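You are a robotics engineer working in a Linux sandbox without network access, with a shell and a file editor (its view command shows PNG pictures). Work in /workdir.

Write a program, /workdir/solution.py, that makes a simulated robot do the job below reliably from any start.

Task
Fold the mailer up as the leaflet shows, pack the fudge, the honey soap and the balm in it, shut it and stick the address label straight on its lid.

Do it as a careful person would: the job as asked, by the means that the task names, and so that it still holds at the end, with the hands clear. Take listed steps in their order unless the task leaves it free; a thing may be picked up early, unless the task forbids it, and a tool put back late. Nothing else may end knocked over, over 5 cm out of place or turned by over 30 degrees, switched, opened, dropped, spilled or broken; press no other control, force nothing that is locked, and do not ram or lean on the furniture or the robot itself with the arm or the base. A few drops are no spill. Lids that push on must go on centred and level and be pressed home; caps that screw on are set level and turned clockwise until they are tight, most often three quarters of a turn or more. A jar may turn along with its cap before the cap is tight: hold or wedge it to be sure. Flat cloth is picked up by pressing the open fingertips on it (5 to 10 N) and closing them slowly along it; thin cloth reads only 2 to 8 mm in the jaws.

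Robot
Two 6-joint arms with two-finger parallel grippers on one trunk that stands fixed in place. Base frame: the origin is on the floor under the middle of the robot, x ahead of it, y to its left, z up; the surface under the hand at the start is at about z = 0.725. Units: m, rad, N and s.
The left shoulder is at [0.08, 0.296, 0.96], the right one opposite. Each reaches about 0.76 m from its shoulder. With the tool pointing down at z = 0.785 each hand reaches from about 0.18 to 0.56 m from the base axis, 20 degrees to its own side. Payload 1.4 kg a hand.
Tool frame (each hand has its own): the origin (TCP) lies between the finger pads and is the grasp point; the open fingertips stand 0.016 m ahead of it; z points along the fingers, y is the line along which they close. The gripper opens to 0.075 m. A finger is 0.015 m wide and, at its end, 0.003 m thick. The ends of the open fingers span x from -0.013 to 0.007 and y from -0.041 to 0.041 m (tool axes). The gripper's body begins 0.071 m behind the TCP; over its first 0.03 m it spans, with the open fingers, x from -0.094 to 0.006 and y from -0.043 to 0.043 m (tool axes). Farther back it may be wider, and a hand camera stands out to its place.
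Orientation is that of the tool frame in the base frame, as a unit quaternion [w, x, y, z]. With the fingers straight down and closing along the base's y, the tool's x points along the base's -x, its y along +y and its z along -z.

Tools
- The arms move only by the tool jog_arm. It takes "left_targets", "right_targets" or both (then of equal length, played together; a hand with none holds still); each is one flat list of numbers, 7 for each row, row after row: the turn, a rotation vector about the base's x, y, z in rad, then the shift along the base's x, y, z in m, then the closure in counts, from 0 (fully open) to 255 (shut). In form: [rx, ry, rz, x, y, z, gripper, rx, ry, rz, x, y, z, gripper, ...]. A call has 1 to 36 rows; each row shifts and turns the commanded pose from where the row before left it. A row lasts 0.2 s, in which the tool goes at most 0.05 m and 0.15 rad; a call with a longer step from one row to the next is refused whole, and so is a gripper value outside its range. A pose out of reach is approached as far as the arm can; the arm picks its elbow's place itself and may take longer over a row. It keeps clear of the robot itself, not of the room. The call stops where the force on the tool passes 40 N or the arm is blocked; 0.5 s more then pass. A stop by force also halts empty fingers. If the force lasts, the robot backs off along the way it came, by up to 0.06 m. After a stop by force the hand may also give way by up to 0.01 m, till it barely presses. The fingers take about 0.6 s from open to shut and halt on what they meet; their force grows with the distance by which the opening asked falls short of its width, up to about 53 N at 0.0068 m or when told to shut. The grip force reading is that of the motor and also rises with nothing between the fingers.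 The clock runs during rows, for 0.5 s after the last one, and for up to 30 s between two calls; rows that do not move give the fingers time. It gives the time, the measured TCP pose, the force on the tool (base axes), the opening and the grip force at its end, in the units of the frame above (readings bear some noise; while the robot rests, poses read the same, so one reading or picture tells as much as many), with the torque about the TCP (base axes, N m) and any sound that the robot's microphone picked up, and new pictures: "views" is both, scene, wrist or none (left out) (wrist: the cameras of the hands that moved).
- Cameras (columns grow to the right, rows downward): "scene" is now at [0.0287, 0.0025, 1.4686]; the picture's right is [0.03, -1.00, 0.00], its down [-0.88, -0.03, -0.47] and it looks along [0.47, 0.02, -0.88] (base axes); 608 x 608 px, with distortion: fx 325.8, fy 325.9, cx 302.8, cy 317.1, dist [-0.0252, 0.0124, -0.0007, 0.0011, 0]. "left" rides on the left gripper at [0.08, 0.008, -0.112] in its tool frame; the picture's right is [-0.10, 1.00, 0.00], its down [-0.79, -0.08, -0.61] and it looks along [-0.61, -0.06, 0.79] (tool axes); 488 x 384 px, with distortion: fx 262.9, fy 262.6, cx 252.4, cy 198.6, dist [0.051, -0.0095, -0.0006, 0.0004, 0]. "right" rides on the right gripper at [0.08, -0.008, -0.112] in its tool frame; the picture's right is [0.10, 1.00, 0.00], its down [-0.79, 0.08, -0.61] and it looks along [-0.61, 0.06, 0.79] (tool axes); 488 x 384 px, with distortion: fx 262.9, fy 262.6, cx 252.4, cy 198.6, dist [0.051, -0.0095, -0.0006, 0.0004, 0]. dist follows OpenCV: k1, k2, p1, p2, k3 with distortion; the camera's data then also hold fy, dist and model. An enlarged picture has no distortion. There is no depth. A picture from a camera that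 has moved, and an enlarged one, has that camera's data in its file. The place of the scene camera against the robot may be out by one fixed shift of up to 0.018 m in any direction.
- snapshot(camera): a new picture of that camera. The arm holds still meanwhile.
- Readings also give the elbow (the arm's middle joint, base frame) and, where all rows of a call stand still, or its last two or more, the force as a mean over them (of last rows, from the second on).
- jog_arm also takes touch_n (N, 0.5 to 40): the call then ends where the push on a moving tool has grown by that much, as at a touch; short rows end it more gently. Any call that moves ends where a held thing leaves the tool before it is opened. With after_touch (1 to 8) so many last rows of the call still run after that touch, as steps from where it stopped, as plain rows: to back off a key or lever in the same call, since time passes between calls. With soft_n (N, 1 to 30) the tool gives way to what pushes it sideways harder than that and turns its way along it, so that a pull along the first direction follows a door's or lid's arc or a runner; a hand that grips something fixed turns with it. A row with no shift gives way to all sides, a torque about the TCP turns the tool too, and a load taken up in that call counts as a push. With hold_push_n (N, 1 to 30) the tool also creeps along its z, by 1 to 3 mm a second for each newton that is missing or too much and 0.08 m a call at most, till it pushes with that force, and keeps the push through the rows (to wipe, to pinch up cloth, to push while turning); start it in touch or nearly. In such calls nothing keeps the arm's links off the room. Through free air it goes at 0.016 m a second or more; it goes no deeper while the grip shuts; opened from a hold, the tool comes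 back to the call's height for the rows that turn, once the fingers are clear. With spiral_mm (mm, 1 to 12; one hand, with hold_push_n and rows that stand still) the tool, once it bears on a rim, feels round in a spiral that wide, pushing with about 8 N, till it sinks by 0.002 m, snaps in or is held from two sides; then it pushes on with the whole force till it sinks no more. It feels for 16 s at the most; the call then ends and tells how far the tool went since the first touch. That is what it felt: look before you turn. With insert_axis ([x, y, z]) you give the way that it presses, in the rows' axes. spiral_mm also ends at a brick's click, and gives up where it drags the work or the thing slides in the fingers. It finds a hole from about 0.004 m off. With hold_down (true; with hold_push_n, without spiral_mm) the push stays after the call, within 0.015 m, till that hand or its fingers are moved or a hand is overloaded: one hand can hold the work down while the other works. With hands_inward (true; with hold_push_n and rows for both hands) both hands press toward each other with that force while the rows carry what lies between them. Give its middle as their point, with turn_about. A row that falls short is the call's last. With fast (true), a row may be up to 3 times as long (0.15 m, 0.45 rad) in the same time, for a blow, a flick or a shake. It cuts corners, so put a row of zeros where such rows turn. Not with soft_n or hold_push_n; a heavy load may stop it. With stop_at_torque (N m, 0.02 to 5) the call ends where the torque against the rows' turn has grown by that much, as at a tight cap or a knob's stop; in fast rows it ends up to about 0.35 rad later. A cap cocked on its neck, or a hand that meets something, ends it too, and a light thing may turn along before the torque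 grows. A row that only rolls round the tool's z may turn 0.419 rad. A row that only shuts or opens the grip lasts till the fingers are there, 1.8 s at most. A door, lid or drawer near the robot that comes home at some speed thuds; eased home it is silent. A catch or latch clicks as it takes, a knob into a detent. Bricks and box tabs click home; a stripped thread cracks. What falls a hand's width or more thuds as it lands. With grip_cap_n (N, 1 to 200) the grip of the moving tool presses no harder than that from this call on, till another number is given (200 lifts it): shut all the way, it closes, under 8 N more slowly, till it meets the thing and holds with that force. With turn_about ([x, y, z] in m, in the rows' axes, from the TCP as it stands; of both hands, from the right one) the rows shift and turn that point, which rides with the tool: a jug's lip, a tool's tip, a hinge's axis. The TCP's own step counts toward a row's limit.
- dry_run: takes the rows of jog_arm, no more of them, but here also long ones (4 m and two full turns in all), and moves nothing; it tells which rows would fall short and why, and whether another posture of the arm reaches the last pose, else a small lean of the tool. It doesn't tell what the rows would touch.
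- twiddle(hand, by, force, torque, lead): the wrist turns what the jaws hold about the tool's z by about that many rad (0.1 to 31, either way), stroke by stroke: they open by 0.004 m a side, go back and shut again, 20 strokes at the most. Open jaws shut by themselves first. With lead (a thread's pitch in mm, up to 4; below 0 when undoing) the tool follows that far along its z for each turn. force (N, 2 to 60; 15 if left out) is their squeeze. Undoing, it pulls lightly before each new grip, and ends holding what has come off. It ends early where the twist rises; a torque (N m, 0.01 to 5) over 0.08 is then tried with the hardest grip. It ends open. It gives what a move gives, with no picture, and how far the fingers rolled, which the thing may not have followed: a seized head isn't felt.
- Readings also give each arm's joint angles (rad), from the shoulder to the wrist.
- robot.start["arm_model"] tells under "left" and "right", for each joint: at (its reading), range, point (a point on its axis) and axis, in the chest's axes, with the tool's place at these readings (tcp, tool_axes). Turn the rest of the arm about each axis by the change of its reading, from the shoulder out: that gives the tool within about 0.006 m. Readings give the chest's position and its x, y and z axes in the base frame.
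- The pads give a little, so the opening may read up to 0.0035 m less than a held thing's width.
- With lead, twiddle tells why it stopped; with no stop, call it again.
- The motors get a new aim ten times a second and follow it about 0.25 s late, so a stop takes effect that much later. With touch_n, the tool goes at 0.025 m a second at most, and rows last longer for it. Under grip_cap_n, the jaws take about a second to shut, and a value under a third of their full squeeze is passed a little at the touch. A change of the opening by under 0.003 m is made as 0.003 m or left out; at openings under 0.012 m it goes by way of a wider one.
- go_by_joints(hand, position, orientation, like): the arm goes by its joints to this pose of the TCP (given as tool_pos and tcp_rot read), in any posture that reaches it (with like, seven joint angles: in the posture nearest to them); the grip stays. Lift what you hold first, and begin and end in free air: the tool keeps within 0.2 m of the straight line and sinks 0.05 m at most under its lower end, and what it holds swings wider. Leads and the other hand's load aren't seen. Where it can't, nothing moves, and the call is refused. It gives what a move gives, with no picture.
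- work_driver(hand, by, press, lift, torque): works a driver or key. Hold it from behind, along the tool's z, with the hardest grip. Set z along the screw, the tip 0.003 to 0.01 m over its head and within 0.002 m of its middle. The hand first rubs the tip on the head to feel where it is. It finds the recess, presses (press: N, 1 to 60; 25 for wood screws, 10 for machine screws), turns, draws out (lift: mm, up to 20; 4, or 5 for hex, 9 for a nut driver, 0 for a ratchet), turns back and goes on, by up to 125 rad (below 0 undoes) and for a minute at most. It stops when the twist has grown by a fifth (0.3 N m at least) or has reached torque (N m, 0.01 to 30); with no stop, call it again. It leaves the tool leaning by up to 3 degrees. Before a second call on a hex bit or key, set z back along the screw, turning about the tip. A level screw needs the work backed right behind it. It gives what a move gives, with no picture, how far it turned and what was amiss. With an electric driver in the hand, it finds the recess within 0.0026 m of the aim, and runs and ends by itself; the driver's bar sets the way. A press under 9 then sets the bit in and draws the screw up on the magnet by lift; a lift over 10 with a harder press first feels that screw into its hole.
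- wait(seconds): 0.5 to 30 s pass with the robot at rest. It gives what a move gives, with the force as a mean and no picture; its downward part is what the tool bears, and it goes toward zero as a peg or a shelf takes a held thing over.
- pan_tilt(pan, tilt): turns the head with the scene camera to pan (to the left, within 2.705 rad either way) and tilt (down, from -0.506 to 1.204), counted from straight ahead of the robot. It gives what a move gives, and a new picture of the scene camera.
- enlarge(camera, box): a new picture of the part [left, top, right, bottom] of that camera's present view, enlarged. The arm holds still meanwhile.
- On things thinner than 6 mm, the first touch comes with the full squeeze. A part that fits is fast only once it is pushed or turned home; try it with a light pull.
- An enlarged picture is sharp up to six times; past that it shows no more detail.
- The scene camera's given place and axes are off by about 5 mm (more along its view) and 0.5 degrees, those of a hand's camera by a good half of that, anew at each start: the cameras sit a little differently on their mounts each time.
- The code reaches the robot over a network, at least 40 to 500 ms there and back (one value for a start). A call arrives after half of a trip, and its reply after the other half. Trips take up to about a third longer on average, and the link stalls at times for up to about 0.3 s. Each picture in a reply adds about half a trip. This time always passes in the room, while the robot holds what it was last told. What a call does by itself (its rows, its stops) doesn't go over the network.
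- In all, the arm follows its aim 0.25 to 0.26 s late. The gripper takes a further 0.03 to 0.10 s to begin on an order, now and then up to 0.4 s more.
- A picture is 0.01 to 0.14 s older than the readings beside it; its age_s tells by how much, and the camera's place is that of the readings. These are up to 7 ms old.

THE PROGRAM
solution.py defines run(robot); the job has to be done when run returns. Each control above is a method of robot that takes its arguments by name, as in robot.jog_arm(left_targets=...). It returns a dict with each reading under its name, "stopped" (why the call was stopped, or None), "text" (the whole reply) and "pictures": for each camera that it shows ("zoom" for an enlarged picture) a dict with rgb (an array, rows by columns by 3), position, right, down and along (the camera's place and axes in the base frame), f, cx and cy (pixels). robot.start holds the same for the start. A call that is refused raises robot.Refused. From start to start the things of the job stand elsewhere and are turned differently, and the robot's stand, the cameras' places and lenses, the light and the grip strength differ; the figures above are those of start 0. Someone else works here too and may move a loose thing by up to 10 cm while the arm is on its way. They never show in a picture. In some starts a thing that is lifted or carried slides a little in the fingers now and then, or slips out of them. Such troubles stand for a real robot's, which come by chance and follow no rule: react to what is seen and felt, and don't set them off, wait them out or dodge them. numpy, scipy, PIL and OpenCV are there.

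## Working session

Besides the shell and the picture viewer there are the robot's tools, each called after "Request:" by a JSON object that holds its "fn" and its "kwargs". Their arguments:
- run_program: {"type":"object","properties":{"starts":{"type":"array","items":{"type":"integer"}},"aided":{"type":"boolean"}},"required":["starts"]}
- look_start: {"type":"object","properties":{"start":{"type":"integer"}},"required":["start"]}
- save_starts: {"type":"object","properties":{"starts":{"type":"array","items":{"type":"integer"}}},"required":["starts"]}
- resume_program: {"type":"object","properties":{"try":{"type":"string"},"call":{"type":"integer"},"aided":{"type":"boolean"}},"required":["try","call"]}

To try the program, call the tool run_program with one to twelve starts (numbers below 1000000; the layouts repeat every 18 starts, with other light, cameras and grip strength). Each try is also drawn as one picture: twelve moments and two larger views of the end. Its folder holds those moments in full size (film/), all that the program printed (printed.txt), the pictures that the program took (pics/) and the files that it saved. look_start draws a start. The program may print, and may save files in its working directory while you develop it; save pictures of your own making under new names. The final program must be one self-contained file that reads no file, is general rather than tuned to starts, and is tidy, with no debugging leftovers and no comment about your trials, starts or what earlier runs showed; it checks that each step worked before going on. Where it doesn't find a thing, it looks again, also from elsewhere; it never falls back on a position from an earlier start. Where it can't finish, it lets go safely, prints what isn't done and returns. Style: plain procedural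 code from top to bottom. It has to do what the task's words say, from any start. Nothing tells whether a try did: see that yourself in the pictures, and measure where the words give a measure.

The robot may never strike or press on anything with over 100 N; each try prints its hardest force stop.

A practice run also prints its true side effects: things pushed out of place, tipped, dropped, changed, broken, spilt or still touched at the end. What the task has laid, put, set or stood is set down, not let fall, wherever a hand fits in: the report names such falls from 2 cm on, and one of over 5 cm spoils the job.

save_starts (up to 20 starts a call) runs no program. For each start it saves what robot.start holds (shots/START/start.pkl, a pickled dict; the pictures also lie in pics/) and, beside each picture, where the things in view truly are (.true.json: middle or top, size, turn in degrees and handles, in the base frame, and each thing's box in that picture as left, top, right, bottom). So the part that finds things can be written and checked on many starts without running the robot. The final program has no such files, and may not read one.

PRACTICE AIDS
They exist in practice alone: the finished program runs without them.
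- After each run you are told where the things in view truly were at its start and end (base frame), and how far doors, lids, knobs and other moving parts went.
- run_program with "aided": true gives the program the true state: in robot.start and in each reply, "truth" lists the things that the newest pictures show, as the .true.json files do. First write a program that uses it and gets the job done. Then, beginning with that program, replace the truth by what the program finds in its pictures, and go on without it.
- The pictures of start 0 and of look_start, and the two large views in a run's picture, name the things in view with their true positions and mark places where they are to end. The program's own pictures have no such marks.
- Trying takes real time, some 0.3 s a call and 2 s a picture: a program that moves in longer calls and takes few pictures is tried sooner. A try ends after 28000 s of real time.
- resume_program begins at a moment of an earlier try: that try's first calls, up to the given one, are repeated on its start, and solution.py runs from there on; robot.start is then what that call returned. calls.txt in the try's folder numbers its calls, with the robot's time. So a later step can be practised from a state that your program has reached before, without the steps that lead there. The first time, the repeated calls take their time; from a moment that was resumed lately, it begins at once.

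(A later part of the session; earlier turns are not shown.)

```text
truly, at the start (base frame, m): mailer middle [0.371, -0.03, 0.726], turned -70.0 degrees; fudge middle [0.318, 0.319, 0.734], turned 156.0 degrees; mailer inside top [0.375, -0.029, 0.728], turned -70.0 degrees; honey soap middle [0.419, 0.416, 0.734], turned 41.0 degrees; balm middle [0.516, 0.304, 0.734], turned -77.0 degrees; address label middle [0.325, -0.293, 0.8], turned -122.0 degrees; mailer front wall middle [0.289, -0.06, 0.726], turned to 0.0 degrees (shut 90.0, open 0.0); mailer left front ear middle [0.251, 0.048, 0.726], turned to -0.0 degrees (shut 90.0, open 0.0); mailer right front ear middle [0.329, -0.168, 0.726], turned to -0.0 degrees (shut 90.0, open 0.0); mailer left outer wall middle [0.329, 0.087, 0.726], turned to -0.0 degrees (shut 90.0, open 0.0); mailer right outer wall middle [0.414, -0.148, 0.726], turned to -0.0 degrees (shut 90.0, open 0.0); mailer left wall top middle [0.317, 0.12, 0.726], turned to 0.0 degrees (shut 90.0, open 0.0); mailer right wall top middle [0.426, -0.181, 0.726], turned to 0.0 degrees (shut 90.0, open 0.0); mailer back wall middle [0.454, 0.0, 0.726], turned to -0.0 degrees (shut 90.0, open 0.0); mailer left inner wall middle [0.305, 0.152, 0.726], turned to 0.0 degrees (shut 90.0, open 0.0); mailer right inner wall middle [0.437, -0.213, 0.726], turned to 0.0 degrees (shut 90.0, open 0.0)
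truly, at the end (base frame, m): mailer middle [0.375, 0.04, 0.726], turned -91.0 degrees; balm middle [0.382, 0.087, 0.737], turned -121.0 degrees; address label middle [0.373, 0.018, 0.789], turned -91.0 degrees; label feeder middle [0.359, -0.315, 0.762], turned -122.0 degrees; mailer left wall top middle [0.376, 0.13, 0.79], turned to 89.4 degrees (shut 90.0, open 0.0); mailer left front ear middle [0.344, 0.131, 0.757], turned to 89.5 degrees (shut 90.0, open 0.0); mailer left outer wall middle [0.376, 0.134, 0.758], turned to 89.6 degrees (shut 90.0, open 0.0); mailer left inner wall middle [0.376, 0.127, 0.759], turned to 90.0 degrees (shut 90.0, open 0.0); mailer left lid wing middle [0.377, 0.121, 0.764], turned to 94.0 degrees (shut 90.0, open 0.0)
truly, parts that move: mailer front wall turns from 90 (shut) to 0 (open) degrees: 0 at the start, 0 to 140.6 on the way, 89.3 at the end; mailer left front ear turns from 90 (shut) to 0 (open) degrees: -0 at the start, -11.8 to 146.7 on the way, 89.5 at the end; mailer right front ear turns from 90 (shut) to 0 (open) degrees: -0 at the start, -11.8 to 148 on the way, 89.5 at the end; mailer left outer wall turns from 90 (shut) to 0 (open) degrees: -0 at the start, -0 to 90.5 on the way, 89.6 at the end; mailer right outer wall turns from 90 (shut) to 0 (open) degrees: -0 at the start, -0.1 to 90.4 on the way, 89.6 at the end; mailer left wall top turns from 90 (shut) to 0 (open) degrees: 0 at the start, 0 to 98.5 on the way, 89.4 at the end; mailer right wall top turns from 90 (shut) to 0 (open) degrees: 0 at the start, 0 to 99.5 on the way, 90.4 at the end; mailer back wall turns from 90 (shut) to 0 (open) degrees: -0 at the start, -0.1 to 152.3 on the way, 91.1 at the end
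ALL DONE

start 57: the program ran to its end; ended at 1348 s after 796 calls; force stops 0; side effects: none; picture: runs/142_start57/film.png
truly, at the start (base frame, m): mailer middle [0.273, -0.121, 0.726], turned -97.0 degrees; fudge middle [0.429, 0.136, 0.734], turned -81.0 degrees; mailer inside top [0.277, -0.121, 0.728], turned -97.0 degrees; honey soap middle [0.207, 0.241, 0.734], turned 128.0 degrees; balm middle [0.36, 0.41, 0.734], turned 176.0 degrees; address label middle [0.34, -0.417, 0.8], turned -118.0 degrees; mailer left inner wall middle [0.296, 0.072, 0.726], turned to 0.0 degrees (shut 90.0, open 0.0); mailer back wall middle [0.36, -0.131, 0.726], turned to -0.0 degrees (shut 90.0, open 0.0); mailer left wall top middle [0.292, 0.038, 0.726], turned to 0.0 degrees (shut 90.0, open 0.0); mailer right back ear middle [0.345, -0.245, 0.726], turned to 0.0 degrees (shut 90.0, open 0.0); mailer right outer wall middle [0.258, -0.245, 0.726], turned to -0.0 degrees (shut 90.0, open 0.0); mailer front wall middle [0.186, -0.11, 0.726], turned to 0.0 degrees (shut 90.0, open 0.0); mailer left outer wall middle [0.287, 0.003, 0.726], turned to -0.0 degrees (shut 90.0, open 0.0); mailer left back ear middle [0.372, -0.017, 0.726], turned to 0.0 degrees (shut 90.0, open 0.0); mailer lid middle [0.446, -0.141, 0.726], turned to -0.0 degrees (shut 90.0, open 0.0); mailer right wall top middle [0.254, -0.279, 0.726], turned to 0.0 degrees (shut 90.0, open 0.0)
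truly, at the end (base frame, m): mailer middle [0.391, 0.057, 0.726], turned -89.0 degrees; balm middle [0.397, 0.106, 0.737], turned 85.0 degrees; address label middle [0.391, 0.038, 0.789], turned -89.0 degrees; label feeder middle [0.376, -0.436, 0.762], turned -118.0 degrees; mailer left wall top middle [0.39, 0.147, 0.79], turned to 89.0 degrees (shut 90.0, open 0.0); mailer left front ear middle [0.358, 0.147, 0.757], turned to 89.5 degrees (shut 90.0, open 0.0); mailer left outer wall middle [0.39, 0.151, 0.758], turned to 89.6 degrees (shut 90.0, open 0.0); mailer left inner wall middle [0.39, 0.143, 0.759], turned to 90.3 degrees (shut 90.0, open 0.0); mailer left lid wing middle [0.391, 0.137, 0.764], turned to 95.2 degrees (shut 90.0, open 0.0)
truly, parts that move: mailer left inner wall turns from 90 (shut) to 0 (open) degrees: 0 at the start, 0 to 114.7 on the way, 90.3 at the end; mailer back wall turns from 90 (shut) to 0 (open) degrees: -0 at the start, -0.1 to 152.4 on the way, 91.1 at the end; mailer left wall top turns from 90 (shut) to 0 (open) degrees: 0 at the start, -0.3 to 98.4 on the way, 89 at the end; mailer right back ear turns from 90 (shut) to 0 (open) degrees: 0 at the start, -27 to 150.1 on the way, 89.5 at the end; mailer right outer wall turns from 90 (shut) to 0 (open) degrees: -0 at the start, -0.1 to 90.4 on the way, 89.6 at the end; mailer front wall turns from 90 (shut) to 0 (open) degrees: 0 at the start, 0 to 141.8 on the way, 89.3 at the end; mailer left outer wall turns from 90 (shut) to 0 (open) degrees: -0 at the start, -0.1 to 90.5 on the way, 89.6 at the end; mailer left back ear turns from 90 (shut) to 0 (open) degrees: 0 at the start, -43.2 to 151.7 on the way, 89.5 at the end
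ALL DONE

start 58: the program ran to its end; ended at 1156 s after 682 calls; force stops 0; side effects: none; picture: runs/142_start58/film.png
truly, at the start (base frame, m): mailer middle [0.419, 0.044, 0.726], turned -95.0 degrees; fudge middle [0.51, 0.509, 0.734], turned 154.0 degrees; mailer inside top [0.423, 0.043, 0.728], turned -95.0 degrees; honey soap middle [0.605, 0.284, 0.734], turned 11.0 degrees; balm middle [0.405, 0.397, 0.734], turned 101.0 degrees; mailer right front ear middle [0.323, -0.063, 0.726], turned to -0.0 degrees (shut 90.0, open 0.0); mailer left front ear middle [0.342, 0.166, 0.726], turned to -0.0 degrees (shut 90.0, open 0.0); mailer front wall middle [0.332, 0.051, 0.726], turned to 0.0 degrees (shut 90.0, open 0.0); mailer left inner wall middle [0.435, 0.237, 0.726], turned to 0.0 degrees (shut 90.0, open 0.0); mailer left wall top middle [0.433, 0.203, 0.726], turned to 0.0 degrees (shut 90.0, open 0.0); mailer right outer wall middle [0.408, -0.081, 0.726], turned to -0.0 degrees (shut 90.0, open 0.0); mailer left outer wall middle [0.43, 0.168, 0.726], turned to -0.0 degrees (shut 90.0, open 0.0); mailer right wall top middle [0.405, -0.116, 0.726], turned to 0.0 degrees (shut 90.0, open 0.0); mailer right inner wall middle [0.403, -0.15, 0.726], turned to 0.0 degrees (shut 90.0, open 0.0); mailer right back ear middle [0.496, -0.078, 0.726], turned to 0.0 degrees (shut 90.0, open 0.0); mailer left back ear middle [0.515, 0.151, 0.726], turned to 0.0 degrees (shut 90.0, open 0.0)
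truly, at the end (base frame, m): mailer middle [0.382, 0.045, 0.726], turned -91.0 degrees; balm middle [0.391, 0.094, 0.737], turned 9.0 degrees; address label middle [0.382, 0.025, 0.79], turned -92.0 degrees; mailer left wall top middle [0.384, 0.135, 0.79], turned to 89.3 degrees (shut 90.0, open 0.0); mailer left front ear middle [0.353, 0.135, 0.757], turned to 89.5 degrees (shut 90.0, open 0.0); mailer left outer wall middle [0.384, 0.138, 0.758], turned to 89.6 degrees (shut 90.0, open 0.0); mailer left inner wall middle [0.384, 0.131, 0.759], turned to 90.1 degrees (shut 90.0, open 0.0); mailer left lid wing middle [0.385, 0.125, 0.764], turned to 92.7 degrees (shut 90.0, open 0.0)
truly, parts that move: mailer right front ear turns from 90 (shut) to 0 (open) degrees: -0 at the start, -12.1 to 150.7 on the way, 89.5 at the end; mailer left front ear turns from 90 (shut) to 0 (open) degrees: -0 at the start, -12.1 to 149.4 on the way, 89.5 at the end; mailer front wall turns from 90 (shut) to 0 (open) degrees: 0 at the start, 0 to 140.8 on the way, 89.3 at the end; mailer left inner wall turns from 90 (shut) to 0 (open) degrees: 0 at the start, 0 to 109.1 on the way, 90.1 at the end; mailer left wall top turns from 90 (shut) to 0 (open) degrees: 0 at the start, 0 to 98.7 on the way, 89.3 at the end; mailer right outer wall turns from 90 (shut) to 0 (open) degrees: -0 at the start, -0.1 to 90.4 on the way, 89.6 at the end; mailer left outer wall turns from 90 (shut) to 0 (open) degrees: -0 at the start, -0 to 90.4 on the way, 89.6 at the end; mailer right wall top turns from 90 (shut) to 0 (open) degrees: 0 at the start, 0 to 99.4 on the way, 91.9 at the end
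ALL DONE

start 59: the program ran to its end; ended at 1185 s after 676 calls; force stops 0; side effects: none; picture: runs/142_start59/film.png
truly, at the start (base frame, m): mailer middle [0.306, -0.028, 0.726], turned -120.0 degrees; fudge middle [0.445, 0.267, 0.734], turned 16.0 degrees; mailer inside top [0.309, -0.03, 0.728], turned -120.0 degrees; honey soap middle [0.288, 0.272, 0.734], turned 141.0 degrees; balm middle [0.5, 0.152, 0.734], turned 79.0 degrees; address label middle [0.359, -0.339, 0.8], turned -110.0 degrees; mailer left inner wall middle [0.403, 0.14, 0.726], turned to 0.0 degrees (shut 90.0, open 0.0); mailer right outer wall middle [0.243, -0.137, 0.726], turned to -0.0 degrees (shut 90.0, open 0.0); mailer front wall middle [0.23, 0.016, 0.726], turned to 0.0 degrees (shut 90.0, open 0.0); mailer left front ear middle [0.288, 0.115, 0.726], turned to -0.0 degrees (shut 90.0, open 0.0); mailer left wall top middle [0.386, 0.11, 0.726], turned to 0.0 degrees (shut 90.0, open 0.0); mailer right front ear middle [0.173, -0.084, 0.726], turned to -0.0 degrees (shut 90.0, open 0.0); mailer right wall top middle [0.226, -0.167, 0.726], turned to 0.0 degrees (shut 90.0, open 0.0); mailer left outer wall middle [0.368, 0.08, 0.726], turned to -0.0 degrees (shut 90.0, open 0.0); mailer back wall middle [0.382, -0.072, 0.726], turned to -0.0 degrees (shut 90.0, open 0.0); mailer right back ear middle [0.323, -0.171, 0.726], turned to 0.0 degrees (shut 90.0, open 0.0)
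truly, at the end (base frame, m): mailer middle [0.387, 0.04, 0.726], turned -90.0 degrees; balm middle [0.393, 0.089, 0.737], turned -9.0 degrees; address label middle [0.383, 0.02, 0.789], turned -90.0 degrees; label feeder middle [0.397, -0.353, 0.762], turned -110.0 degrees; mailer left wall top middle [0.386, 0.13, 0.79], turned to 89.5 degrees (shut 90.0, open 0.0); mailer left front ear middle [0.354, 0.13, 0.757], turned to 89.5 degrees (shut 90.0, open 0.0); mailer left outer wall middle [0.386, 0.134, 0.758], turned to 89.6 degrees (shut 90.0, open 0.0); mailer left inner wall middle [0.386, 0.126, 0.759], turned to 89.8 degrees (shut 90.0, open 0.0); mailer left lid wing middle [0.387, 0.121, 0.764], turned to 93.6 degrees (shut 90.0, open 0.0)
truly, parts that move: mailer left inner wall turns from 90 (shut) to 0 (open) degrees: 0 at the start, 0 to 114.4 on the way, 89.8 at the end; mailer right outer wall turns from 90 (shut) to 0 (open) degrees: -0 at the start, -0 to 90.4 on the way, 89.6 at the end; mailer front wall turns from 90 (shut) to 0 (open) degrees: 0 at the start, 0 to 141.4 on the way, 89.3 at the end; mailer left front ear turns from 90 (shut) to 0 (open) degrees: -0 at the start, -13.3 to 151.1 on the way, 89.5 at the end; mailer left wall top turns from 90 (shut) to 0 (open) degrees: 0 at the start, 0 to 98.4 on the way, 89.5 at the end; mailer right front ear turns from 90 (shut) to 0 (open) degrees: -0 at the start, -13.3 to 153.8 on the way, 89.5 at the end; mailer right wall top turns from 90 (shut) to 0 (open) degrees: 0 at the start, 0 to 99.4 on the way, 92.1 at the end; mailer left outer wall turns from 90 (shut) to 0 (open) degrees: -0 at the start, -0.1 to 90.5 on the way, 89.6 at the end
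ALL DONE

start 60: the program ran to its end; ended at 1460 s after 796 calls; force stops 0; side effects: none; picture: runs/142_start60/film.png
truly, at the start (base frame, m): mailer middle [0.248, 0.053, 0.726], turned -102.0 degrees; fudge middle [0.497, 0.289, 0.734], turned -84.0 degrees; mailer inside top [0.252, 0.052, 0.728], turned -102.0 degrees; honey soap middle [0.257, 0.349, 0.734], turned 101.0 degrees; balm middle [0.32, 0.455, 0.734], turned 98.0 degrees; address label middle [0.489, -0.233, 0.8], turned -116.0 degrees; mailer back wall middle [0.334, 0.034, 0.726], turned to -0.0 degrees (shut 90.0, open 0.0); mailer right outer wall middle [0.221, -0.069, 0.726], turned to -0.0 degrees (shut 90.0, open 0.0); mailer right back ear middle [0.307, -0.078, 0.726], turned to 0.0 degrees (shut 90.0, open 0.0); mailer front wall middle [0.162, 0.072, 0.726], turned to 0.0 degrees (shut 90.0, open 0.0); mailer right wall top middle [0.213, -0.103, 0.726], turned to 0.0 degrees (shut 90.0, open 0.0); mailer left inner wall middle [0.289, 0.243, 0.726], turned to 0.0 degrees (shut 90.0, open 0.0); mailer left outer wall middle [0.275, 0.175, 0.726], turned to -0.0 degrees (shut 90.0, open 0.0); mailer left back ear middle [0.357, 0.147, 0.726], turned to 0.0 degrees (shut 90.0, open 0.0); mailer lid middle [0.418, 0.015, 0.726], turned to -0.0 degrees (shut 90.0, open 0.0); mailer left wall top middle [0.282, 0.209, 0.726], turned to 0.0 degrees (shut 90.0, open 0.0)
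truly, at the end (base frame, m): mailer middle [0.405, 0.004, 0.726], turned -100.0 degrees; balm middle [0.418, 0.051, 0.737], turned -31.0 degrees; address label middle [0.403, -0.014, 0.789], turned -100.0 degrees; label feeder middle [0.526, -0.25, 0.762], turned -116.0 degrees
truly, parts that move: mailer back wall turns from 90 (shut) to 0 (open) degrees: -0 at the start, -0.1 to 152.7 on the way, 91 at the end; mailer right outer wall turns from 90 (shut) to 0 (open) degrees: -0 at the start, -0 to 90.4 on the way, 89.6 at the end; mailer right back ear turns from 90 (shut) to 0 (open) degrees: 0 at the start, -27.5 to 148.1 on the way, 89.5 at the end; mailer front wall turns from 90 (shut) to 0 (open) degrees: 0 at the start, 0 to 137.9 on the way, 89.4 at the end; mailer right wall top turns from 90 (shut) to 0 (open) degrees: 0 at the start, -0.3 to 99.1 on the way, 91.7 at the end; mailer left inner wall turns from 90 (shut) to 0 (open) degrees: 0 at the start, 0 to 113.8 on the way, 90.1 at the end; mailer left outer wall turns from 90 (shut) to 0 (open) degrees: -0 at the start, -0 to 90.5 on the way, 89.6 at the end; mailer left back ear turns from 90 (shut) to 0 (open) degrees: 0 at the start, -43.3 to 150.1 on the way, 89.5 at the end
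ALL DONE

start 61: the program ran to its end; ended at 1237 s after 620 calls; force stops 0; side effects: none; picture: runs/142_start61/film.png
truly, at the start (base frame, m): mailer middle [0.317, -0.015, 0.726], turned -88.0 degrees; fudge middle [0.572, 0.225, 0.734], turned -130.0 degrees; mailer inside top [0.321, -0.015, 0.728], turned -88.0 degrees; honey soap middle [0.409, 0.222, 0.734], turned 0.0 degrees; balm middle [0.288, 0.313, 0.734], turned -154.0 degrees; address label middle [0.557, -0.433, 0.8], turned -54.0 degrees; mailer left inner wall middle [0.311, 0.179, 0.726], turned to 0.0 degrees (shut 90.0, open 0.0); mailer left wall top middle [0.312, 0.145, 0.726], turned to 0.0 degrees (shut 90.0, open 0.0); mailer left outer wall middle [0.313, 0.11, 0.726], turned to -0.0 degrees (shut 90.0, open 0.0); mailer left front ear middle [0.227, 0.098, 0.726], turned to -0.0 degrees (shut 90.0, open 0.0); mailer front wall middle [0.23, -0.017, 0.726], turned to 0.0 degrees (shut 90.0, open 0.0); mailer right front ear middle [0.234, -0.132, 0.726], turned to -0.0 degrees (shut 90.0, open 0.0); mailer left back ear middle [0.4, 0.103, 0.726], turned to 0.0 degrees (shut 90.0, open 0.0); mailer right outer wall middle [0.321, -0.14, 0.726], turned to -0.0 degrees (shut 90.0, open 0.0); mailer right wall top middle [0.322, -0.174, 0.726], turned to 0.0 degrees (shut 90.0, open 0.0); mailer back wall middle [0.405, -0.012, 0.726], turned to -0.0 degrees (shut 90.0, open 0.0)
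truly, at the end (base frame, m): mailer middle [0.316, -0.034, 0.726], turned -76.0 degrees; fudge middle [0.322, -0.081, 0.737], turned -167.0 degrees; mailer inside top [0.32, -0.033, 0.728], turned -76.0 degrees; honey soap middle [0.313, -0.033, 0.737], turned 15.0 degrees; balm middle [0.304, 0.016, 0.737], turned 69.0 degrees; address label middle [0.557, -0.433, 0.8], turned -54.0 degrees; label feeder middle [0.59, -0.409, 0.762], turned -54.0 degrees; mailer right lid wing middle [0.352, -0.107, 0.834], turned to 95.0 degrees (shut 90.0, open 0.0); mailer right wall top middle [0.338, -0.121, 0.79], turned to 90.2 degrees (shut 90.0, open 0.0); mailer right outer wall middle [0.339, -0.124, 0.758], turned to 89.6 degrees (shut 90.0, open 0.0); mailer right inner wall middle [0.337, -0.118, 0.758], turned to 89.1 degrees (shut 90.0, open 0.0)
truly, parts that move: mailer left inner wall turns from 90 (shut) to 0 (open) degrees: 0 at the start, 0 to 105.9 on the way, 89.9 at the end; mailer left wall top turns from 90 (shut) to 0 (open) degrees: 0 at the start, 0 to 98.2 on the way, 89.5 at the end; mailer left outer wall turns from 90 (shut) to 0 (open) degrees: -0 at the start, -0 to 90.5 on the way, 89.6 at the end; mailer left front ear turns from 90 (shut) to 0 (open) degrees: -0 at the start, -1.8 to 147 on the way, 89.5 at the end; mailer front wall turns from 90 (shut) to 0 (open) degrees: 0 at the start, 0 to 135.3 on the way, 90.8 at the end; mailer right front ear turns from 90 (shut) to 0 (open) degrees: -0 at the start, -1.8 to 151.6 on the way, 89.5 at the end; mailer left back ear turns from 90 (shut) to 0 (open) degrees: 0 at the start, -43.9 to 149.5 on the way, 89.5 at the end; mailer right outer wall turns from 90 (shut) to 0 (open) degrees: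 -0 at the start, -0 to 90.4 on the way, 89.6 at the end
FAILED shut the lid the lid has jammed
FAILED shut the lid the left hand does not hold the side wall (it is 0.0 mm open)
FAILED shut the lid the left hand does not hold the side wall (it is 21.6 mm open)
FAILED shut the lid the left hand does not hold the side wall (it is 0.0 mm open)
GAVE UP shut shut the lid

start 62: the program ran to its end; ended at 1285 s after 709 calls; force stops 0; side effects: none; picture: runs/142_start62/film.png
truly, at the start (base frame, m): mailer middle [0.393, 0.075, 0.726], turned -116.0 degrees; fudge middle [0.512, 0.471, 0.734], turned -160.0 degrees; mailer inside top [0.396, 0.074, 0.728], turned -116.0 degrees; honey soap middle [0.35, 0.381, 0.734], turned -101.0 degrees; balm middle [0.55, 0.348, 0.734], turned 62.0 degrees; address label middle [0.494, -0.265, 0.8], turned -121.0 degrees; mailer right front ear middle [0.265, 0.009, 0.726], turned to -0.0 degrees (shut 90.0, open 0.0); mailer right outer wall middle [0.338, -0.037, 0.726], turned to -0.0 degrees (shut 90.0, open 0.0); mailer right wall top middle [0.323, -0.069, 0.726], turned to 0.0 degrees (shut 90.0, open 0.0); mailer right inner wall middle [0.308, -0.1, 0.726], turned to 0.0 degrees (shut 90.0, open 0.0); mailer right back ear middle [0.421, -0.066, 0.726], turned to 0.0 degrees (shut 90.0, open 0.0); mailer front wall middle [0.314, 0.113, 0.726], turned to 0.0 degrees (shut 90.0, open 0.0); mailer left front ear middle [0.365, 0.216, 0.726], turned to -0.0 degrees (shut 90.0, open 0.0); mailer left inner wall middle [0.477, 0.25, 0.726], turned to 0.0 degrees (shut 90.0, open 0.0); mailer left wall top middle [0.462, 0.219, 0.726], turned to 0.0 degrees (shut 90.0, open 0.0); mailer left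 outer wall middle [0.447, 0.188, 0.726], turned to -0.0 degrees (shut 90.0, open 0.0)
truly, at the end (base frame, m): mailer middle [0.369, 0.085, 0.727], turned -95.0 degrees; fudge middle [0.512, 0.471, 0.734], turned -160.0 degrees; mailer inside top [0.373, 0.085, 0.728], turned -95.0 degrees; honey soap middle [0.35, 0.381, 0.734], turned -101.0 degrees; balm middle [0.499, 0.567, 0.734], turned 62.0 degrees; address label middle [0.494, -0.265, 0.8], turned -121.0 degrees; mailer left lid wing middle [0.451, 0.18, 0.843], turned to 29.7 degrees (shut 90.0, open 0.0); mailer left wall top middle [0.377, 0.175, 0.79], turned to 85.7 degrees (shut 90.0, open 0.0); label feeder middle [0.529, -0.286, 0.762], turned -121.0 degrees; mailer left outer wall middle [0.377, 0.178, 0.758], turned to 89.6 degrees (shut 90.0, open 0.0); mailer left inner wall middle [0.377, 0.171, 0.759], turned to 93.6 degrees (shut 90.0, open 0.0)
truly, parts that move: mailer right front ear turns from 90 (shut) to 0 (open) degrees: -0 at the start, -18 to 149.3 on the way, 89.5 at the end; mailer right outer wall turns from 90 (shut) to 0 (open) degrees: -0 at the start, -0.1 to 90.4 on the way, 89.6 at the end; mailer right wall top turns from 90 (shut) to 0 (open) degrees: 0 at the start, 0 to 99.3 on the way, 95 at the end; mailer right inner wall turns from 90 (shut) to 0 (open) degrees: 0 at the start, 0 to 109.4 on the way, 85.4 at the end; mailer right back ear turns from 90 (shut) to 0 (open) degrees: 0 at the start, -27 to 150.6 on the way, 89.5 at the end; mailer front wall turns from 90 (shut) to 0 (open) degrees: 0 at the start, 0 to 143 on the way, 89.7 at the end; mailer left front ear turns from 90 (shut) to 0 (open) degrees: -0 at the start, -18 to 152.3 on the way, 89.5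 at the end; mailer left inner wall turns from 90 (shut) to 0 (open) degrees: 0 at the start, -0.1 to 110.3 on the way, 93.6 at the end
FAILED fold the right side wall the mailer is not where it was
FAILED fold the right side wall the mailer is not where it was
FAILED fold the right side wall the mailer is not where it was
FAILED fold the right side wall the mailer is not where it was
GAVE UP rside fold the right side wall

start 63: the program ran to its end; ended at 1619 s after 841 calls; force stops 0; side effects: none; picture: runs/142_start63/film.png
truly, at the start (base frame, m): mailer middle [0.238, 0.126, 0.726], turned -107.0 degrees; fudge middle [0.485, 0.291, 0.734], turned -143.0 degrees; mailer inside top [0.242, 0.125, 0.728], turned -107.0 degrees; honey soap middle [0.392, 0.468, 0.734], turned -57.0 degrees; balm middle [0.295, 0.441, 0.734], turned 144.0 degrees; address label middle [0.39, -0.19, 0.8], turned -124.0 degrees; mailer right back ear middle [0.288, -0.009, 0.726], turned to 0.0 degrees (shut 90.0, open 0.0); mailer right outer wall middle [0.202, 0.007, 0.726], turned to -0.0 degrees (shut 90.0, open 0.0); mailer back wall middle [0.322, 0.101, 0.726], turned to -0.0 degrees (shut 90.0, open 0.0); mailer right wall top middle [0.192, -0.027, 0.726], turned to 0.0 degrees (shut 90.0, open 0.0); mailer right lid wing middle [0.375, -0.025, 0.726], turned to 0.0 degrees (shut 90.0, open 0.0); mailer right inner wall middle [0.182, -0.06, 0.726], turned to 0.0 degrees (shut 90.0, open 0.0); mailer left inner wall middle [0.294, 0.312, 0.726], turned to 0.0 degrees (shut 90.0, open 0.0); mailer lid middle [0.405, 0.076, 0.726], turned to -0.0 degrees (shut 90.0, open 0.0); mailer left wall top middle [0.284, 0.279, 0.726], turned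 to 0.0 degrees (shut 90.0, open 0.0); mailer front wall middle [0.154, 0.152, 0.726], turned to 0.0 degrees (shut 90.0, open 0.0)
truly, at the end (base frame, m): mailer middle [0.38, -0.007, 0.726], turned -96.0 degrees; balm middle [0.392, 0.042, 0.737], turned 18.0 degrees; address label middle [0.377, -0.029, 0.789], turned -96.0 degrees; label feeder middle [0.423, -0.212, 0.762], turned -124.0 degrees; mailer right wall top middle [0.37, -0.096, 0.789], turned to 91.8 degrees (shut 90.0, open 0.0)
truly, parts that move: mailer right back ear turns from 90 (shut) to 0 (open) degrees: 0 at the start, -26.4 to 147.6 on the way, 89.5 at the end; mailer right outer wall turns from 90 (shut) to 0 (open) degrees: -0 at the start, -0 to 90.5 on the way, 89.6 at the end; mailer back wall turns from 90 (shut) to 0 (open) degrees: -0 at the start, -0.1 to 152.1 on the way, 91.1 at the end; mailer right wall top turns from 90 (shut) to 0 (open) degrees: 0 at the start, -0.3 to 99.4 on the way, 91.8 at the end; mailer right lid wing turns from 90 (shut) to 0 (open) degrees: 0 at the start, -3.4 to 160.2 on the way, 90.9 at the end; mailer right inner wall turns from 90 (shut) to 0 (open) degrees: 0 at the start, 0 to 113.4 on the way, 87.5 at the end; mailer left inner wall turns from 90 (shut) to 0 (open) degrees: 0 at the start, 0 to 112.6 on the way, 93.7 at the end; mailer lid turns from 90 (shut) to 0 (open) degrees: -0 at the start, -48.2 to 91.3 on the way, 91.3 at the end
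FAILED raise the front wall the front wall does not stand
ALL DONE

start 64: the program ran to its end; ended at 1311 s after 673 calls; force stops 0; side effects: none; picture: runs/142_start64/film.png
truly, at the start (base frame, m): mailer middle [0.356, 0.037, 0.726], turned -87.0 degrees; fudge middle [0.516, 0.345, 0.734], turned 92.0 degrees; mailer inside top [0.36, 0.037, 0.728], turned -87.0 degrees; honey soap middle [0.426, 0.271, 0.734], turned 115.0 degrees; balm middle [0.246, 0.252, 0.734], turned 143.0 degrees; address label middle [0.521, -0.294, 0.8], turned -111.0 degrees; mailer left inner wall middle [0.346, 0.231, 0.726], turned to 0.0 degrees (shut 90.0, open 0.0); mailer left wall top middle [0.348, 0.197, 0.726], turned to 0.0 degrees (shut 90.0, open 0.0); mailer left outer wall middle [0.35, 0.162, 0.726], turned to -0.0 degrees (shut 90.0, open 0.0); mailer left front ear middle [0.264, 0.148, 0.726], turned to -0.0 degrees (shut 90.0, open 0.0); mailer left back ear middle [0.437, 0.157, 0.726], turned to 0.0 degrees (shut 90.0, open 0.0); mailer right front ear middle [0.276, -0.082, 0.726], turned to -0.0 degrees (shut 90.0, open 0.0); mailer front wall middle [0.269, 0.033, 0.726], turned to 0.0 degrees (shut 90.0, open 0.0); mailer right outer wall middle [0.363, -0.088, 0.726], turned to -0.0 degrees (shut 90.0, open 0.0); mailer right wall top middle [0.365, -0.122, 0.726], turned to 0.0 degrees (shut 90.0, open 0.0); mailer right inner wall middle [0.366, -0.157, 0.726], turned to 0.0 degrees (shut 90.0, open 0.0)
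truly, at the end (base frame, m): mailer middle [0.39, 0.039, 0.726], turned -91.0 degrees; balm middle [0.398, 0.088, 0.737], turned 21.0 degrees; address label middle [0.392, 0.021, 0.789], turned -91.0 degrees; label feeder middle [0.559, -0.309, 0.762], turned -111.0 degrees; mailer left wall top middle [0.391, 0.129, 0.79], turned to 89.2 degrees (shut 90.0, open 0.0); mailer left front ear middle [0.359, 0.13, 0.757], turned to 89.5 degrees (shut 90.0, open 0.0); mailer left outer wall middle [0.391, 0.133, 0.758], turned to 89.6 degrees (shut 90.0, open 0.0); mailer left inner wall middle [0.391, 0.126, 0.759], turned to 90.2 degrees (shut 90.0, open 0.0); mailer left lid wing middle [0.392, 0.119, 0.764], turned to 94.5 degrees (shut 90.0, open 0.0)
truly, parts that move: mailer left inner wall turns from 90 (shut) to 0 (open) degrees: 0 at the start, 0 to 106.8 on the way, 90.2 at the end; mailer left wall top turns from 90 (shut) to 0 (open) degrees: 0 at the start, 0 to 98.6 on the way, 89.2 at the end; mailer left outer wall turns from 90 (shut) to 0 (open) degrees: -0 at the start, -0 to 90.5 on the way, 89.6 at the end; mailer left front ear turns from 90 (shut) to 0 (open) degrees: -0 at the start, -19 to 149.5 on the way, 89.5 at the end; mailer left back ear turns from 90 (shut) to 0 (open) degrees: 0 at the start, -42.1 to 150.1 on the way, 89.5 at the end; mailer right front ear turns from 90 (shut) to 0 (open) degrees: -0 at the start, -19 to 146.8 on the way, 89.5 at the end; mailer front wall turns from 90 (shut) to 0 (open) degrees: 0 at the start, 0 to 143.3 on the way, 89.3 at the end; mailer right outer wall turns from 90 (shut) to 0 (open) degrees: -0 at the start, -0 to 90.5 on the way, 89.6 at the end
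ALL DONE
```

```bash
cd /workdir; cat src/70_fold.py | cut -c1-220
```

```text
# ---------------------------------------------------------------- folding

def wing_stroke():
    """The shut fingertips slide over the table against the left wing's edge, push on it and lift it."""
    def pusher(angle, w, push=0.0, short=0.0):
        a, before = np.radians((angle, start))
        T = S["box"] @ hand((186, 84 + short + 54 * np.cos(a), w + 54 * (np.sin(a) - np.sin(before))), 0, 5, -12)
        return loaded("left", T, -push * S["box"][:3, 1]) if push else T

    start = max(0.0, S["angles"].get("left wing", 0.0))
    travel({"left": pusher(start, 70, short=8)}, 0.0)
    go("left", pusher(start, 6, short=8), settle=1)
    bear_down("left", pusher(start, 0, short=8), 6)
    w = apply(inv(S["box"]), aim("left")[:3, 3])[2]
    go("left", *[pusher(start, w + rise, push) for push, rise in ((1, 3), (3.5, 3), (3.5, 3), (3.5, -1), (13, 0))], speed=25, settle=1)
    st("in", "left")  #D
    go("left", *[pusher(start, w + rise, 13) for rise in (2, 4, 6)],
       *[pusher(start + (72 - start) * s, w + 6, push) for s, push in zip(np.arange(1, 9) / 8, (13, 13, 13, 13, 10, 7, 5, 4))], speed=30)
    pause(3)
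    st("bent", "left")  #D
    go("left", pusher(50, w + 20, short=10), pusher(0, 110, short=30), speed=100)


def bend_wing():
    """Bends the left wing up from the flat blank, so that it can be pinched."""
    hold("right", S["box"] @ hand((160, -10, CARD), 40, 32), 25, 5 * S["box"][:3, 1])
    for _ in range(5):
        wing_stroke()
        S["angles"]["left wing"] = S["angles"].get("left wing", 0.0) + (20 if S["robot"] else 35)
        look_at_mailer(**{"left wing": 30})
        show()  #D
        if S["angles"]["left wing"] > 28:
            break
    ease_off("right")
    park(*SIDES)
    look_at_mailer()
    show(); truth()  #D
    expect(S["angles"]["left wing"] > 18, "the wing did not bend")


def hold_floor():
    hold("right", S["box"] @ hand((-32, -5, CARD), 82, 28, -19), 22)


def lift_lid():
    """Pinches the bent wing and swings lid and back wall up by it."""
    def grip(back, lid, wing):
        flat = hand((184, 116, CARD / 2), 0, 0, -90)
        return S["box"] @ panel_pose("left wing", {"back": back, "lid": lid, "left wing": wing}) @ flat

    wing = S["angles"]["left wing"]
    travel({"left": grip(0, 0, wing) @ shift(0, 0, -70)}, 22.0)
    go("left", grip(0, 0, wing), speed=100, settle=1)
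    st("around", "left", "right")  #D
    go("left", 0.0, settle=3, grip_cap_n=200)
    expect_grip("left", 4, 3, "wing")
    hold_floor()
    st("pinched", "left")  #D
    for angles in ((15, 0, wing), (35, 0, 35), (55, -5, 25), (72, -15, 18), (88, -27, 14)):
        lead("left", grip(*angles))
        st(angles, "left", "right")  #D
    pause(2)
    go("left", grip(70, -15, 15), grip(50, -5, 18), speed=100)
    go("left", 30.0, settle=1)
    go("left", aim("left") @ shift(0, 0, -50))
    S["angles"].update({"back": 48.0, "lid": -5.0, "left wing": 15.0})
    look_at_mailer({"back": 0.1, "lid": 0.1}, back=15, lid=10)
    show(); truth()  #D
    expect(S["angles"]["back"] > 25, "the back wall did not lift")


def raise_back_wall():
    """Pushes the half-raised back wall far over from outside, so that it springs back to about upright."""
    def pusher(angle, r, v, behind, above):
        return from_side("left", on("back", angle, (56.5 + r, v, -5)), behind, above)

    now = S["angles"]["back"] - 6
    travel({"left": pusher(now, 70, 152, 6, 22)}, 0.0)
    go("left", pusher(now, 70, 74, 12, 18), settle=1)
    st("behind", "left")  #D
    for angle, r, behind, above in ((70, 60, 12, 18), (88, 55, 10, 20), (102, 53, 10, 25), (114, 52, 10, 30), (126, 52, 8, 35),
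                                    (137, 52, 6, 38), (146, 52, 4, 40), (154, 52, 4, 42), (161, 52, 4, 44), (166, 52, 4, 44), (168, 52, 4, 44)):
        lead("left", pusher(angle, r, 74, behind, above))
        st(angle, "left")  #D
    pause(12)
    st("held", "left", "right")  #D
    go("left", *[pusher(angle, 53, v, 10, above) for angle, v, above in ((130, 74, 36), (110, 74, 30), (78, 74, 22), (70, 160, 26))], speed=80)
    st("out", "left", "right")  #D
    ease_off("right")
    go("left", up(100, aim("left")))
    park(*SIDES)
    S["angles"].update({"back": 86.0, "lid": -28.0, "left back ear": -25.0, "right back ear": -25.0})
    look_at_mailer({"back": 50.0, "lid": -10.0}, back=10, lid=20)
    show(); truth()  #D
    expect(S["angles"]["back"] > 72, "the back wall does not stand")


def raise_front_wall():
    """Rocks the mailer back by its lid, sets a fingertip under the front wall and pushes that far over."""
    def rocker(angle):
        a, b = apply(turn(Y, angle, (57, 0, 0)) @ panel_pose("lid", S["angles"]), [(119, 20, 4.5), (229, 20, 4.5)])
        return S["box"] @ hand(a + (b - a) * (126 - a[0]) / (b[0] - a[0]), -45, 30)

    def pusher(u, w, lean):
        return S["box"] @ hand((u, -25, w), 90, 10, -lean)

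    def pushing(angle):
        lean = np.interp(angle, (20, 70, 150), (22, 38, 56))
        face = np.radians(lean - 8)
        u, _, w = on("front", angle, (-103.5, 0, -3))
        if angle < 70:
            u, _, w = on("front", angle, (-118.7, 0, 0)) + 18 * vec(np.sin(face), 0, -np.cos(face)) - 4.5 * X
        return pusher(u, max(w, 5), lean)

    travel({"right": pusher(-140, 60, 12), "left": shift(-30, 0, 30) @ rocker(0)}, 0.0)
    go("left", rocker(-2), settle=1)
    for angle in (8, 16, 22, 27):
        lead("left", rocker(angle), speed=50, settle=1)
    mind(S["box"] @ turn(Y, 27, (57, 0, 0)))
    go("right", pusher(-135, 14, 15), pusher(-104, 8, 22), speed=80, settle=1)
    bear_down("right", pusher(-104, 0, 22), 5)
    st("under", "right", "left")  #D
    go("left", shift(-30, 0, 70) @ aim("left"), speed=60)
    spot = S["box"] @ hand((20, -15, CARD), -90, 22, -8)
    travel({"left": up(100, spot)})
    go("left", up(22, spot), up(12, spot), speed=80, settle=1)
    bear_down("left", spot, 22)
    S["angles"].update(front=20.0, back=S["angles"]["back"] - 8)
    look_at_mailer(front=15)
    st("held", "right", "left"); show()  #D
    for angle in (30, 42, 55, 72, 88, 102, 115, 127, 137, 145, 150):
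        lead("right", pushing(angle))
        st(angle, "right")  #D
    pause(6)
    go("right", pushing(120), pushing(90), pushing(72), shift(-15, 0, 80) @ pushing(72), speed=80)
    ease_off("left")
    park(*SIDES)
    S["angles"].update({"front": 82.0, "left front ear": -14.0, "right front ear": -14.0})
    look_at_mailer({"front": 0.1}, {"front": 40.0})
    show(); truth()  #D
    expect(S["angles"]["front"] > 60, "the front wall does not stand")


EAR_WAYS = {  # the ear's angle, then yaw, pitch and roll of the left hand that pushes it
    "front": ((-22, -85, 30, 15), (10, -70, 40, 5), (40, -45, 45, -10), (70, -20, 40, -25), (95, 0, 30, -35), (120, 0, 22, -42),
              (138, 0, 18, -45), (153, 0, 15, -45)),
    "back": ((-38, -10, 20, -45), (10, -20, 35, -35), (40, -30, 45, -30), (70, -30, 45, -30), (95, -30, 45, -30), (120, -30, 45, -30),
             (138, -30, 45, -30), (153, -30, 45, -30))}


def fold_ear(side, wall):
    """Pushes an ear far in with the fingertips, so that it springs back to a right angle."""
    name, sign = f"{side} {wall} ear", SIGN[side]
    point = (-86 if wall == "front" else 86, sign * 130)
    way = [touching(name, angle, point, S["box"] @ hand((0, 0, 0), sign * yaw, pitch, sign * roll))
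           for angle, yaw, pitch, roll in EAR_WAYS[wall]]
    outside = shift(S["box"][:3, 1] * sign * 30) @ way[0]
    travel({side: up(70, outside)}, 0.0)
    go(side, outside, way[0], speed=100, settle=1)
    for T in way[1:]:
        lead(side, T)
    pause(4)
    st("ear", side)  #D
    expect(lag(side) < 18, f"the {name} did not go round")
    go(side, way[5], way[4], way[3], up(70, way[3]), speed=100)
    S["angles"][name] = 88.0


def straighten_back_wall(side):
    """Nudges the back wall upright, where its crease's friction holds it."""
    def pusher(angle, v=74):
        return from_side(side, on("back", angle, (103, SIGN[side] * v, -5)), -10, 20)

    travel({side: up(40, pusher(58, 170))}, 0.0)
    go(side, pusher(58, 150), pusher(58), speed=100, settle=1)
    for angle in (80, 90, 93):
        lead(side, pusher(angle), settle=1)
    go(side, pusher(72), pusher(72, 170), up(80, pusher(72, 170)), speed=100)
    S["angles"]["back"] = 87.0


def straddling(side, outer, top, inner, r, low, u, pitch):
    """The open hand with one fingertip on the outer wall and one on the inner wall, folded by these angles; also its opening."""
    sign, angles = SIGN[side], {"left outer": outer, "left top": top, "left inner": inner}
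    a = apply(panel_pose("left inner", angles), (0, 163.1 + r, -0.5))[1:]
    b = apply(panel_pose("left outer", angles), (0, 93.4 + low, -0.5))[1:]
    (v, w), (dv, dw) = (a + b) / 2, a - b
    lean = 90 - np.degrees(np.arctan2(-dv, dw))
    return S["box"] @ shift(u, sign * v, w) @ turn(X, -sign * lean) @ hand((0, 0, 0), 0, pitch), np.clip(np.hypot(dv, dw), 13, OPEN)


def raise_side(side):
    """Tilts the mailer by its front wall, sets the fingertips under the side wall and stands that up."""
    sign, other = SIGN[side], OTHER[side]

    def tilted(angle):
        return turn(X, sign * angle, (0, -sign * 93, 0))

    def under(tilt, angle, above, r=112, below=0):
        a = np.radians(angle)
        p = apply(tilted(tilt), (-15, sign * (93.4 + r * np.cos(a)), 1.5 + r * np.sin(a))) - below * Z
        return from_side(side, p, -8, above)

    go(other, tip(other), S["box"] @ tilted(24) @ S["handle"], speed=50, settle=1)
    st("tilted", other)  #D
    travel({side: up(60, under(24, 0, 22, 170, 25))}, 0.0)
    go(side, under(24, 0, 22, 170, 25), under(24, 0, 22, 112, 25), under(24, 0, 20, 112, 8), speed=100, settle=1)
    st("under", side); photo("under")  #D
    move({other: [S["box"] @ tilted(12) @ S["handle"], up(2, S["box"] @ S["handle"])],
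          side: [under(12, 28, 18), under(0, 55, 16)]}, speed=40, settle=1)
    bear_down(other, S["box"] @ S["handle"], 12)
    st("lowered", side, other)  #D
    for angle in (62, 72):
        lead(side, under(0, angle, 15))
    S["angles"].update({f"{side} outer": 67.0, f"{side} top": 7.0, f"{side} inner": 7.0})
    look_at_mailer()
    st("raised", side, other); show()  #D


def roll_side(side):
    """Rolls the inner wall over the ears between the two fingertips, then presses the wall down till its tabs click."""
    clicks, other = S["clicks"], OTHER[side]
    for state in ((88, 20, 16, 44, 38, -10, 10), (91, 42, 20, 46, 40, 5, 22), (91, 55, 38, 46, 34, 18, 33), (91, 68, 50, 46, 28, 28, 42),
                  (91, 78, 66, 46, 25, 33, 47), (91, 77, 86, 46, 22, 33, 49), (90, 72, 102, 46, 21, 31, 51)):
        lead(side, *straddling(side, *state), speed=60, settle=1)
        st(state[:3], side)  #D
    press_home(side, clicks)
    go(side, 50.0, settle=1)
    go(side, aim(side) @ shift(0, 0, -60), up(60, aim(side) @ shift(0, 0, -70)), speed=100)
    park(side)
    S["angles"].update({f"{side} {name}": 90.0 for name in ("outer", "top", "inner")}, front=88.0, back=88.0)
    look_at_mailer()
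    show(); truth(); print("clicks", S["clicks"] - clicks)  #D
    expect(S["clicks"] > clicks or not S["robot"], f"the {side} tabs did not click home")
    S["firm"] |= {f"{side} {name}" for name in ("outer", "top", "inner", "front ear", "back ear")}


def press_home(side, clicks):
    """Leans the palm on the rolled wall's top, and squeezes and frees the wall by turns till its tabs are home in their slots."""
    def lean(load):
        for _ in range(12):
            if force(side)[2] > load or np.linalg.norm(force(side)) > 31:
                break
            go(side, S[side]["aim"] + step, speed=20, settle=1)
            st("lean", side)  #D

    go(side, 0.0, grip_cap_n=10, settle=4)
    st("first", side)  #D
    leave_handle(OTHER[side])
    spot = tip(side)
    if not S["robot"]:
        return go(side, up(-12, spot), spot)
    step = reached(side, up(-1.5, true_tip(S[side], loaded(side, spot, -1.5 * Z, (6, 0, -75))))) - reached(side, spot)
    for squeeze in (None, 50, 20, 6):
        if squeeze:
            go(side, spot, speed=30)
            go(side, 0.0, grip_cap_n=squeeze, settle=4)
        st("squeezed", side)  #D
        lean(18)
        if S["clicks"] == clicks:
            lean(26)
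        go(side, 18.0, grip_cap_n=200, settle=2)
        st("freed", side)  #D
        lean(22)
        if S["clicks"] > clicks:
            break
    pause(2)
    st("home", side)  #D
    go(side, up(3, tip(side)), speed=30)


def across(p, pitch, side, outward=37):
    """The hand at p with one finger ahead of the other, leaning towards the robot."""
    return S["box"] @ shift(p) @ turn(Y, -pitch) @ turn(X, -SIGN[side] * outward) @ hand((0, 0, 0), SIGN[side] * -90)


def on_lid(name, point, **angles):
    return apply(panel_pose(name, {**S["angles"], **angles}), point)


def fold_tuck(side):
    """Pinches the tuck flap and bends it forward, then pushes it on past a right angle with one finger."""
    def at(lid, tuck, r, w=CARD / 2):
        return on_lid("tuck", (228.6 + r, SIGN[side] * 48, w), lid=lid, tuck=tuck)

    def pushing(lid, tuck, r=45):
        return across(at(lid, tuck, r, 0), 50, side) @ shift(0, -SIGN[side] * 20, 0)

    back, lid, tuck = (S["angles"].get(name, 0.0) for name in ("back", "lid", "tuck"))
    G = across(at(lid, tuck, 32), max(15.0, back + lid + tuck - 90), side)
    travel({side: G @ shift(0, 0, -60)}, 60.0)
    go(side, G, speed=100, settle=1)
    st("around", side)  #D
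    go(side, 0.0, settle=3, grip_cap_n=200)
    expect_grip(side, 5, 4, "tuck flap")
    st("pinched", side)  #D
    for lid, tuck in ((-26, 45), (-26, 65), (-28, 88)):
        lead(side, across(at(lid, tuck, 35), back + lid + tuck - 90, side))
        st(tuck, side)  #D
    go(side, (pushing(-27, 60, 35), 40.0), pushing(-27, 40, 35), pushing(-27, 40), pushing(-27, 66), speed=60)
    st("open", side)  #D
    for lid, tuck in ((-28, 84), (-29, 98), (-30, 108), (-32, 117), (-34, 127)):
        lead(side, pushing(lid, tuck), settle=1)
        st(tuck, side)  #D
    pause(6)
    go(side, pushing(-28, 100), pushing(-26, 65), pushing(-26, 65) @ shift(0, 0, -60), speed=80)
    park(side)
    S["angles"].update(lid=-26.0, tuck=78.0)
    look_at_mailer(lid=15, tuck=0.1)
    show(); truth()  #D
    expect(not stands_out("tuck", 45.0), "the tuck flap is not folded")
    S["firm"].add("tuck")


def fold_wing(side):
    """One finger pushes the wing round, the other ends behind the lid, and they squeeze it far over."""
    sign = SIGN[side]

    def funnel(angle, ahead, above, lid, slack=0.0):
        a, b = np.radians((angle, ahead))
        v, n = 39 * np.cos(a) + 2 * np.sin(a), 39 * np.sin(a) - 2 * np.cos(a)
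        width = 56.0 if angle < 100 else slack + (n + 1.5) * np.cos(b) - (v - 1.5) * np.sin(b)
        T = S["box"] @ panel_pose("lid", {**S["angles"], "lid": lid}) @ shift(179, sign * (82.1 + v), CARD / 2 + n)
        return T @ turn(X, sign * ahead) @ hand((0, 0, 0), -sign * above, 0, -sign * 90) @ shift(0, sign * width / 2, 0), float(width)

    behind = funnel(-30, 25, 38, S["angles"]["lid"])[0]
    travel({side: up(40, behind @ shift(0, 0, -60))}, 56.0)
    go(side, behind @ shift(0, 0, -60), behind, speed=100, settle=1)
    st("behind", side)  #D
    for state in ((15, 25, 38, -10), (40, 25, 35, -6), (65, 25, 30, -6), (90, 22, 20, -11), (112, 14, 12, -13, 13), (130, 8, 6, -13, 4),
                  (145, 5, 6, -13), (158, 5, 6, -13), (162, 5, 6, -13)):
        lead(side, *funnel(*state), steady=True, settle=1)
        st(state, side)  #D
    expect_grip(side, 19, 4, "wing against the lid")
    pause(8)
    relax(side, funnel(130, 8, 6, -13, 5), funnel(105, 16, 12, -13, 13), funnel(80, 25, 25, -13))
    go(side, up(40, aim(side) @ shift(0, 0, -70)))
    park(side)
    S["angles"].update({f"{side} wing": 93.0, "lid": -15.0})
    look_at_mailer({f"{side} wing": 30.0}, {f"{side} wing": 60.0}, lid=15)
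    show(); truth()  #D
    expect(S["angles"][f"{side} wing"] > 82, f"the {side} wing is not folded")
```

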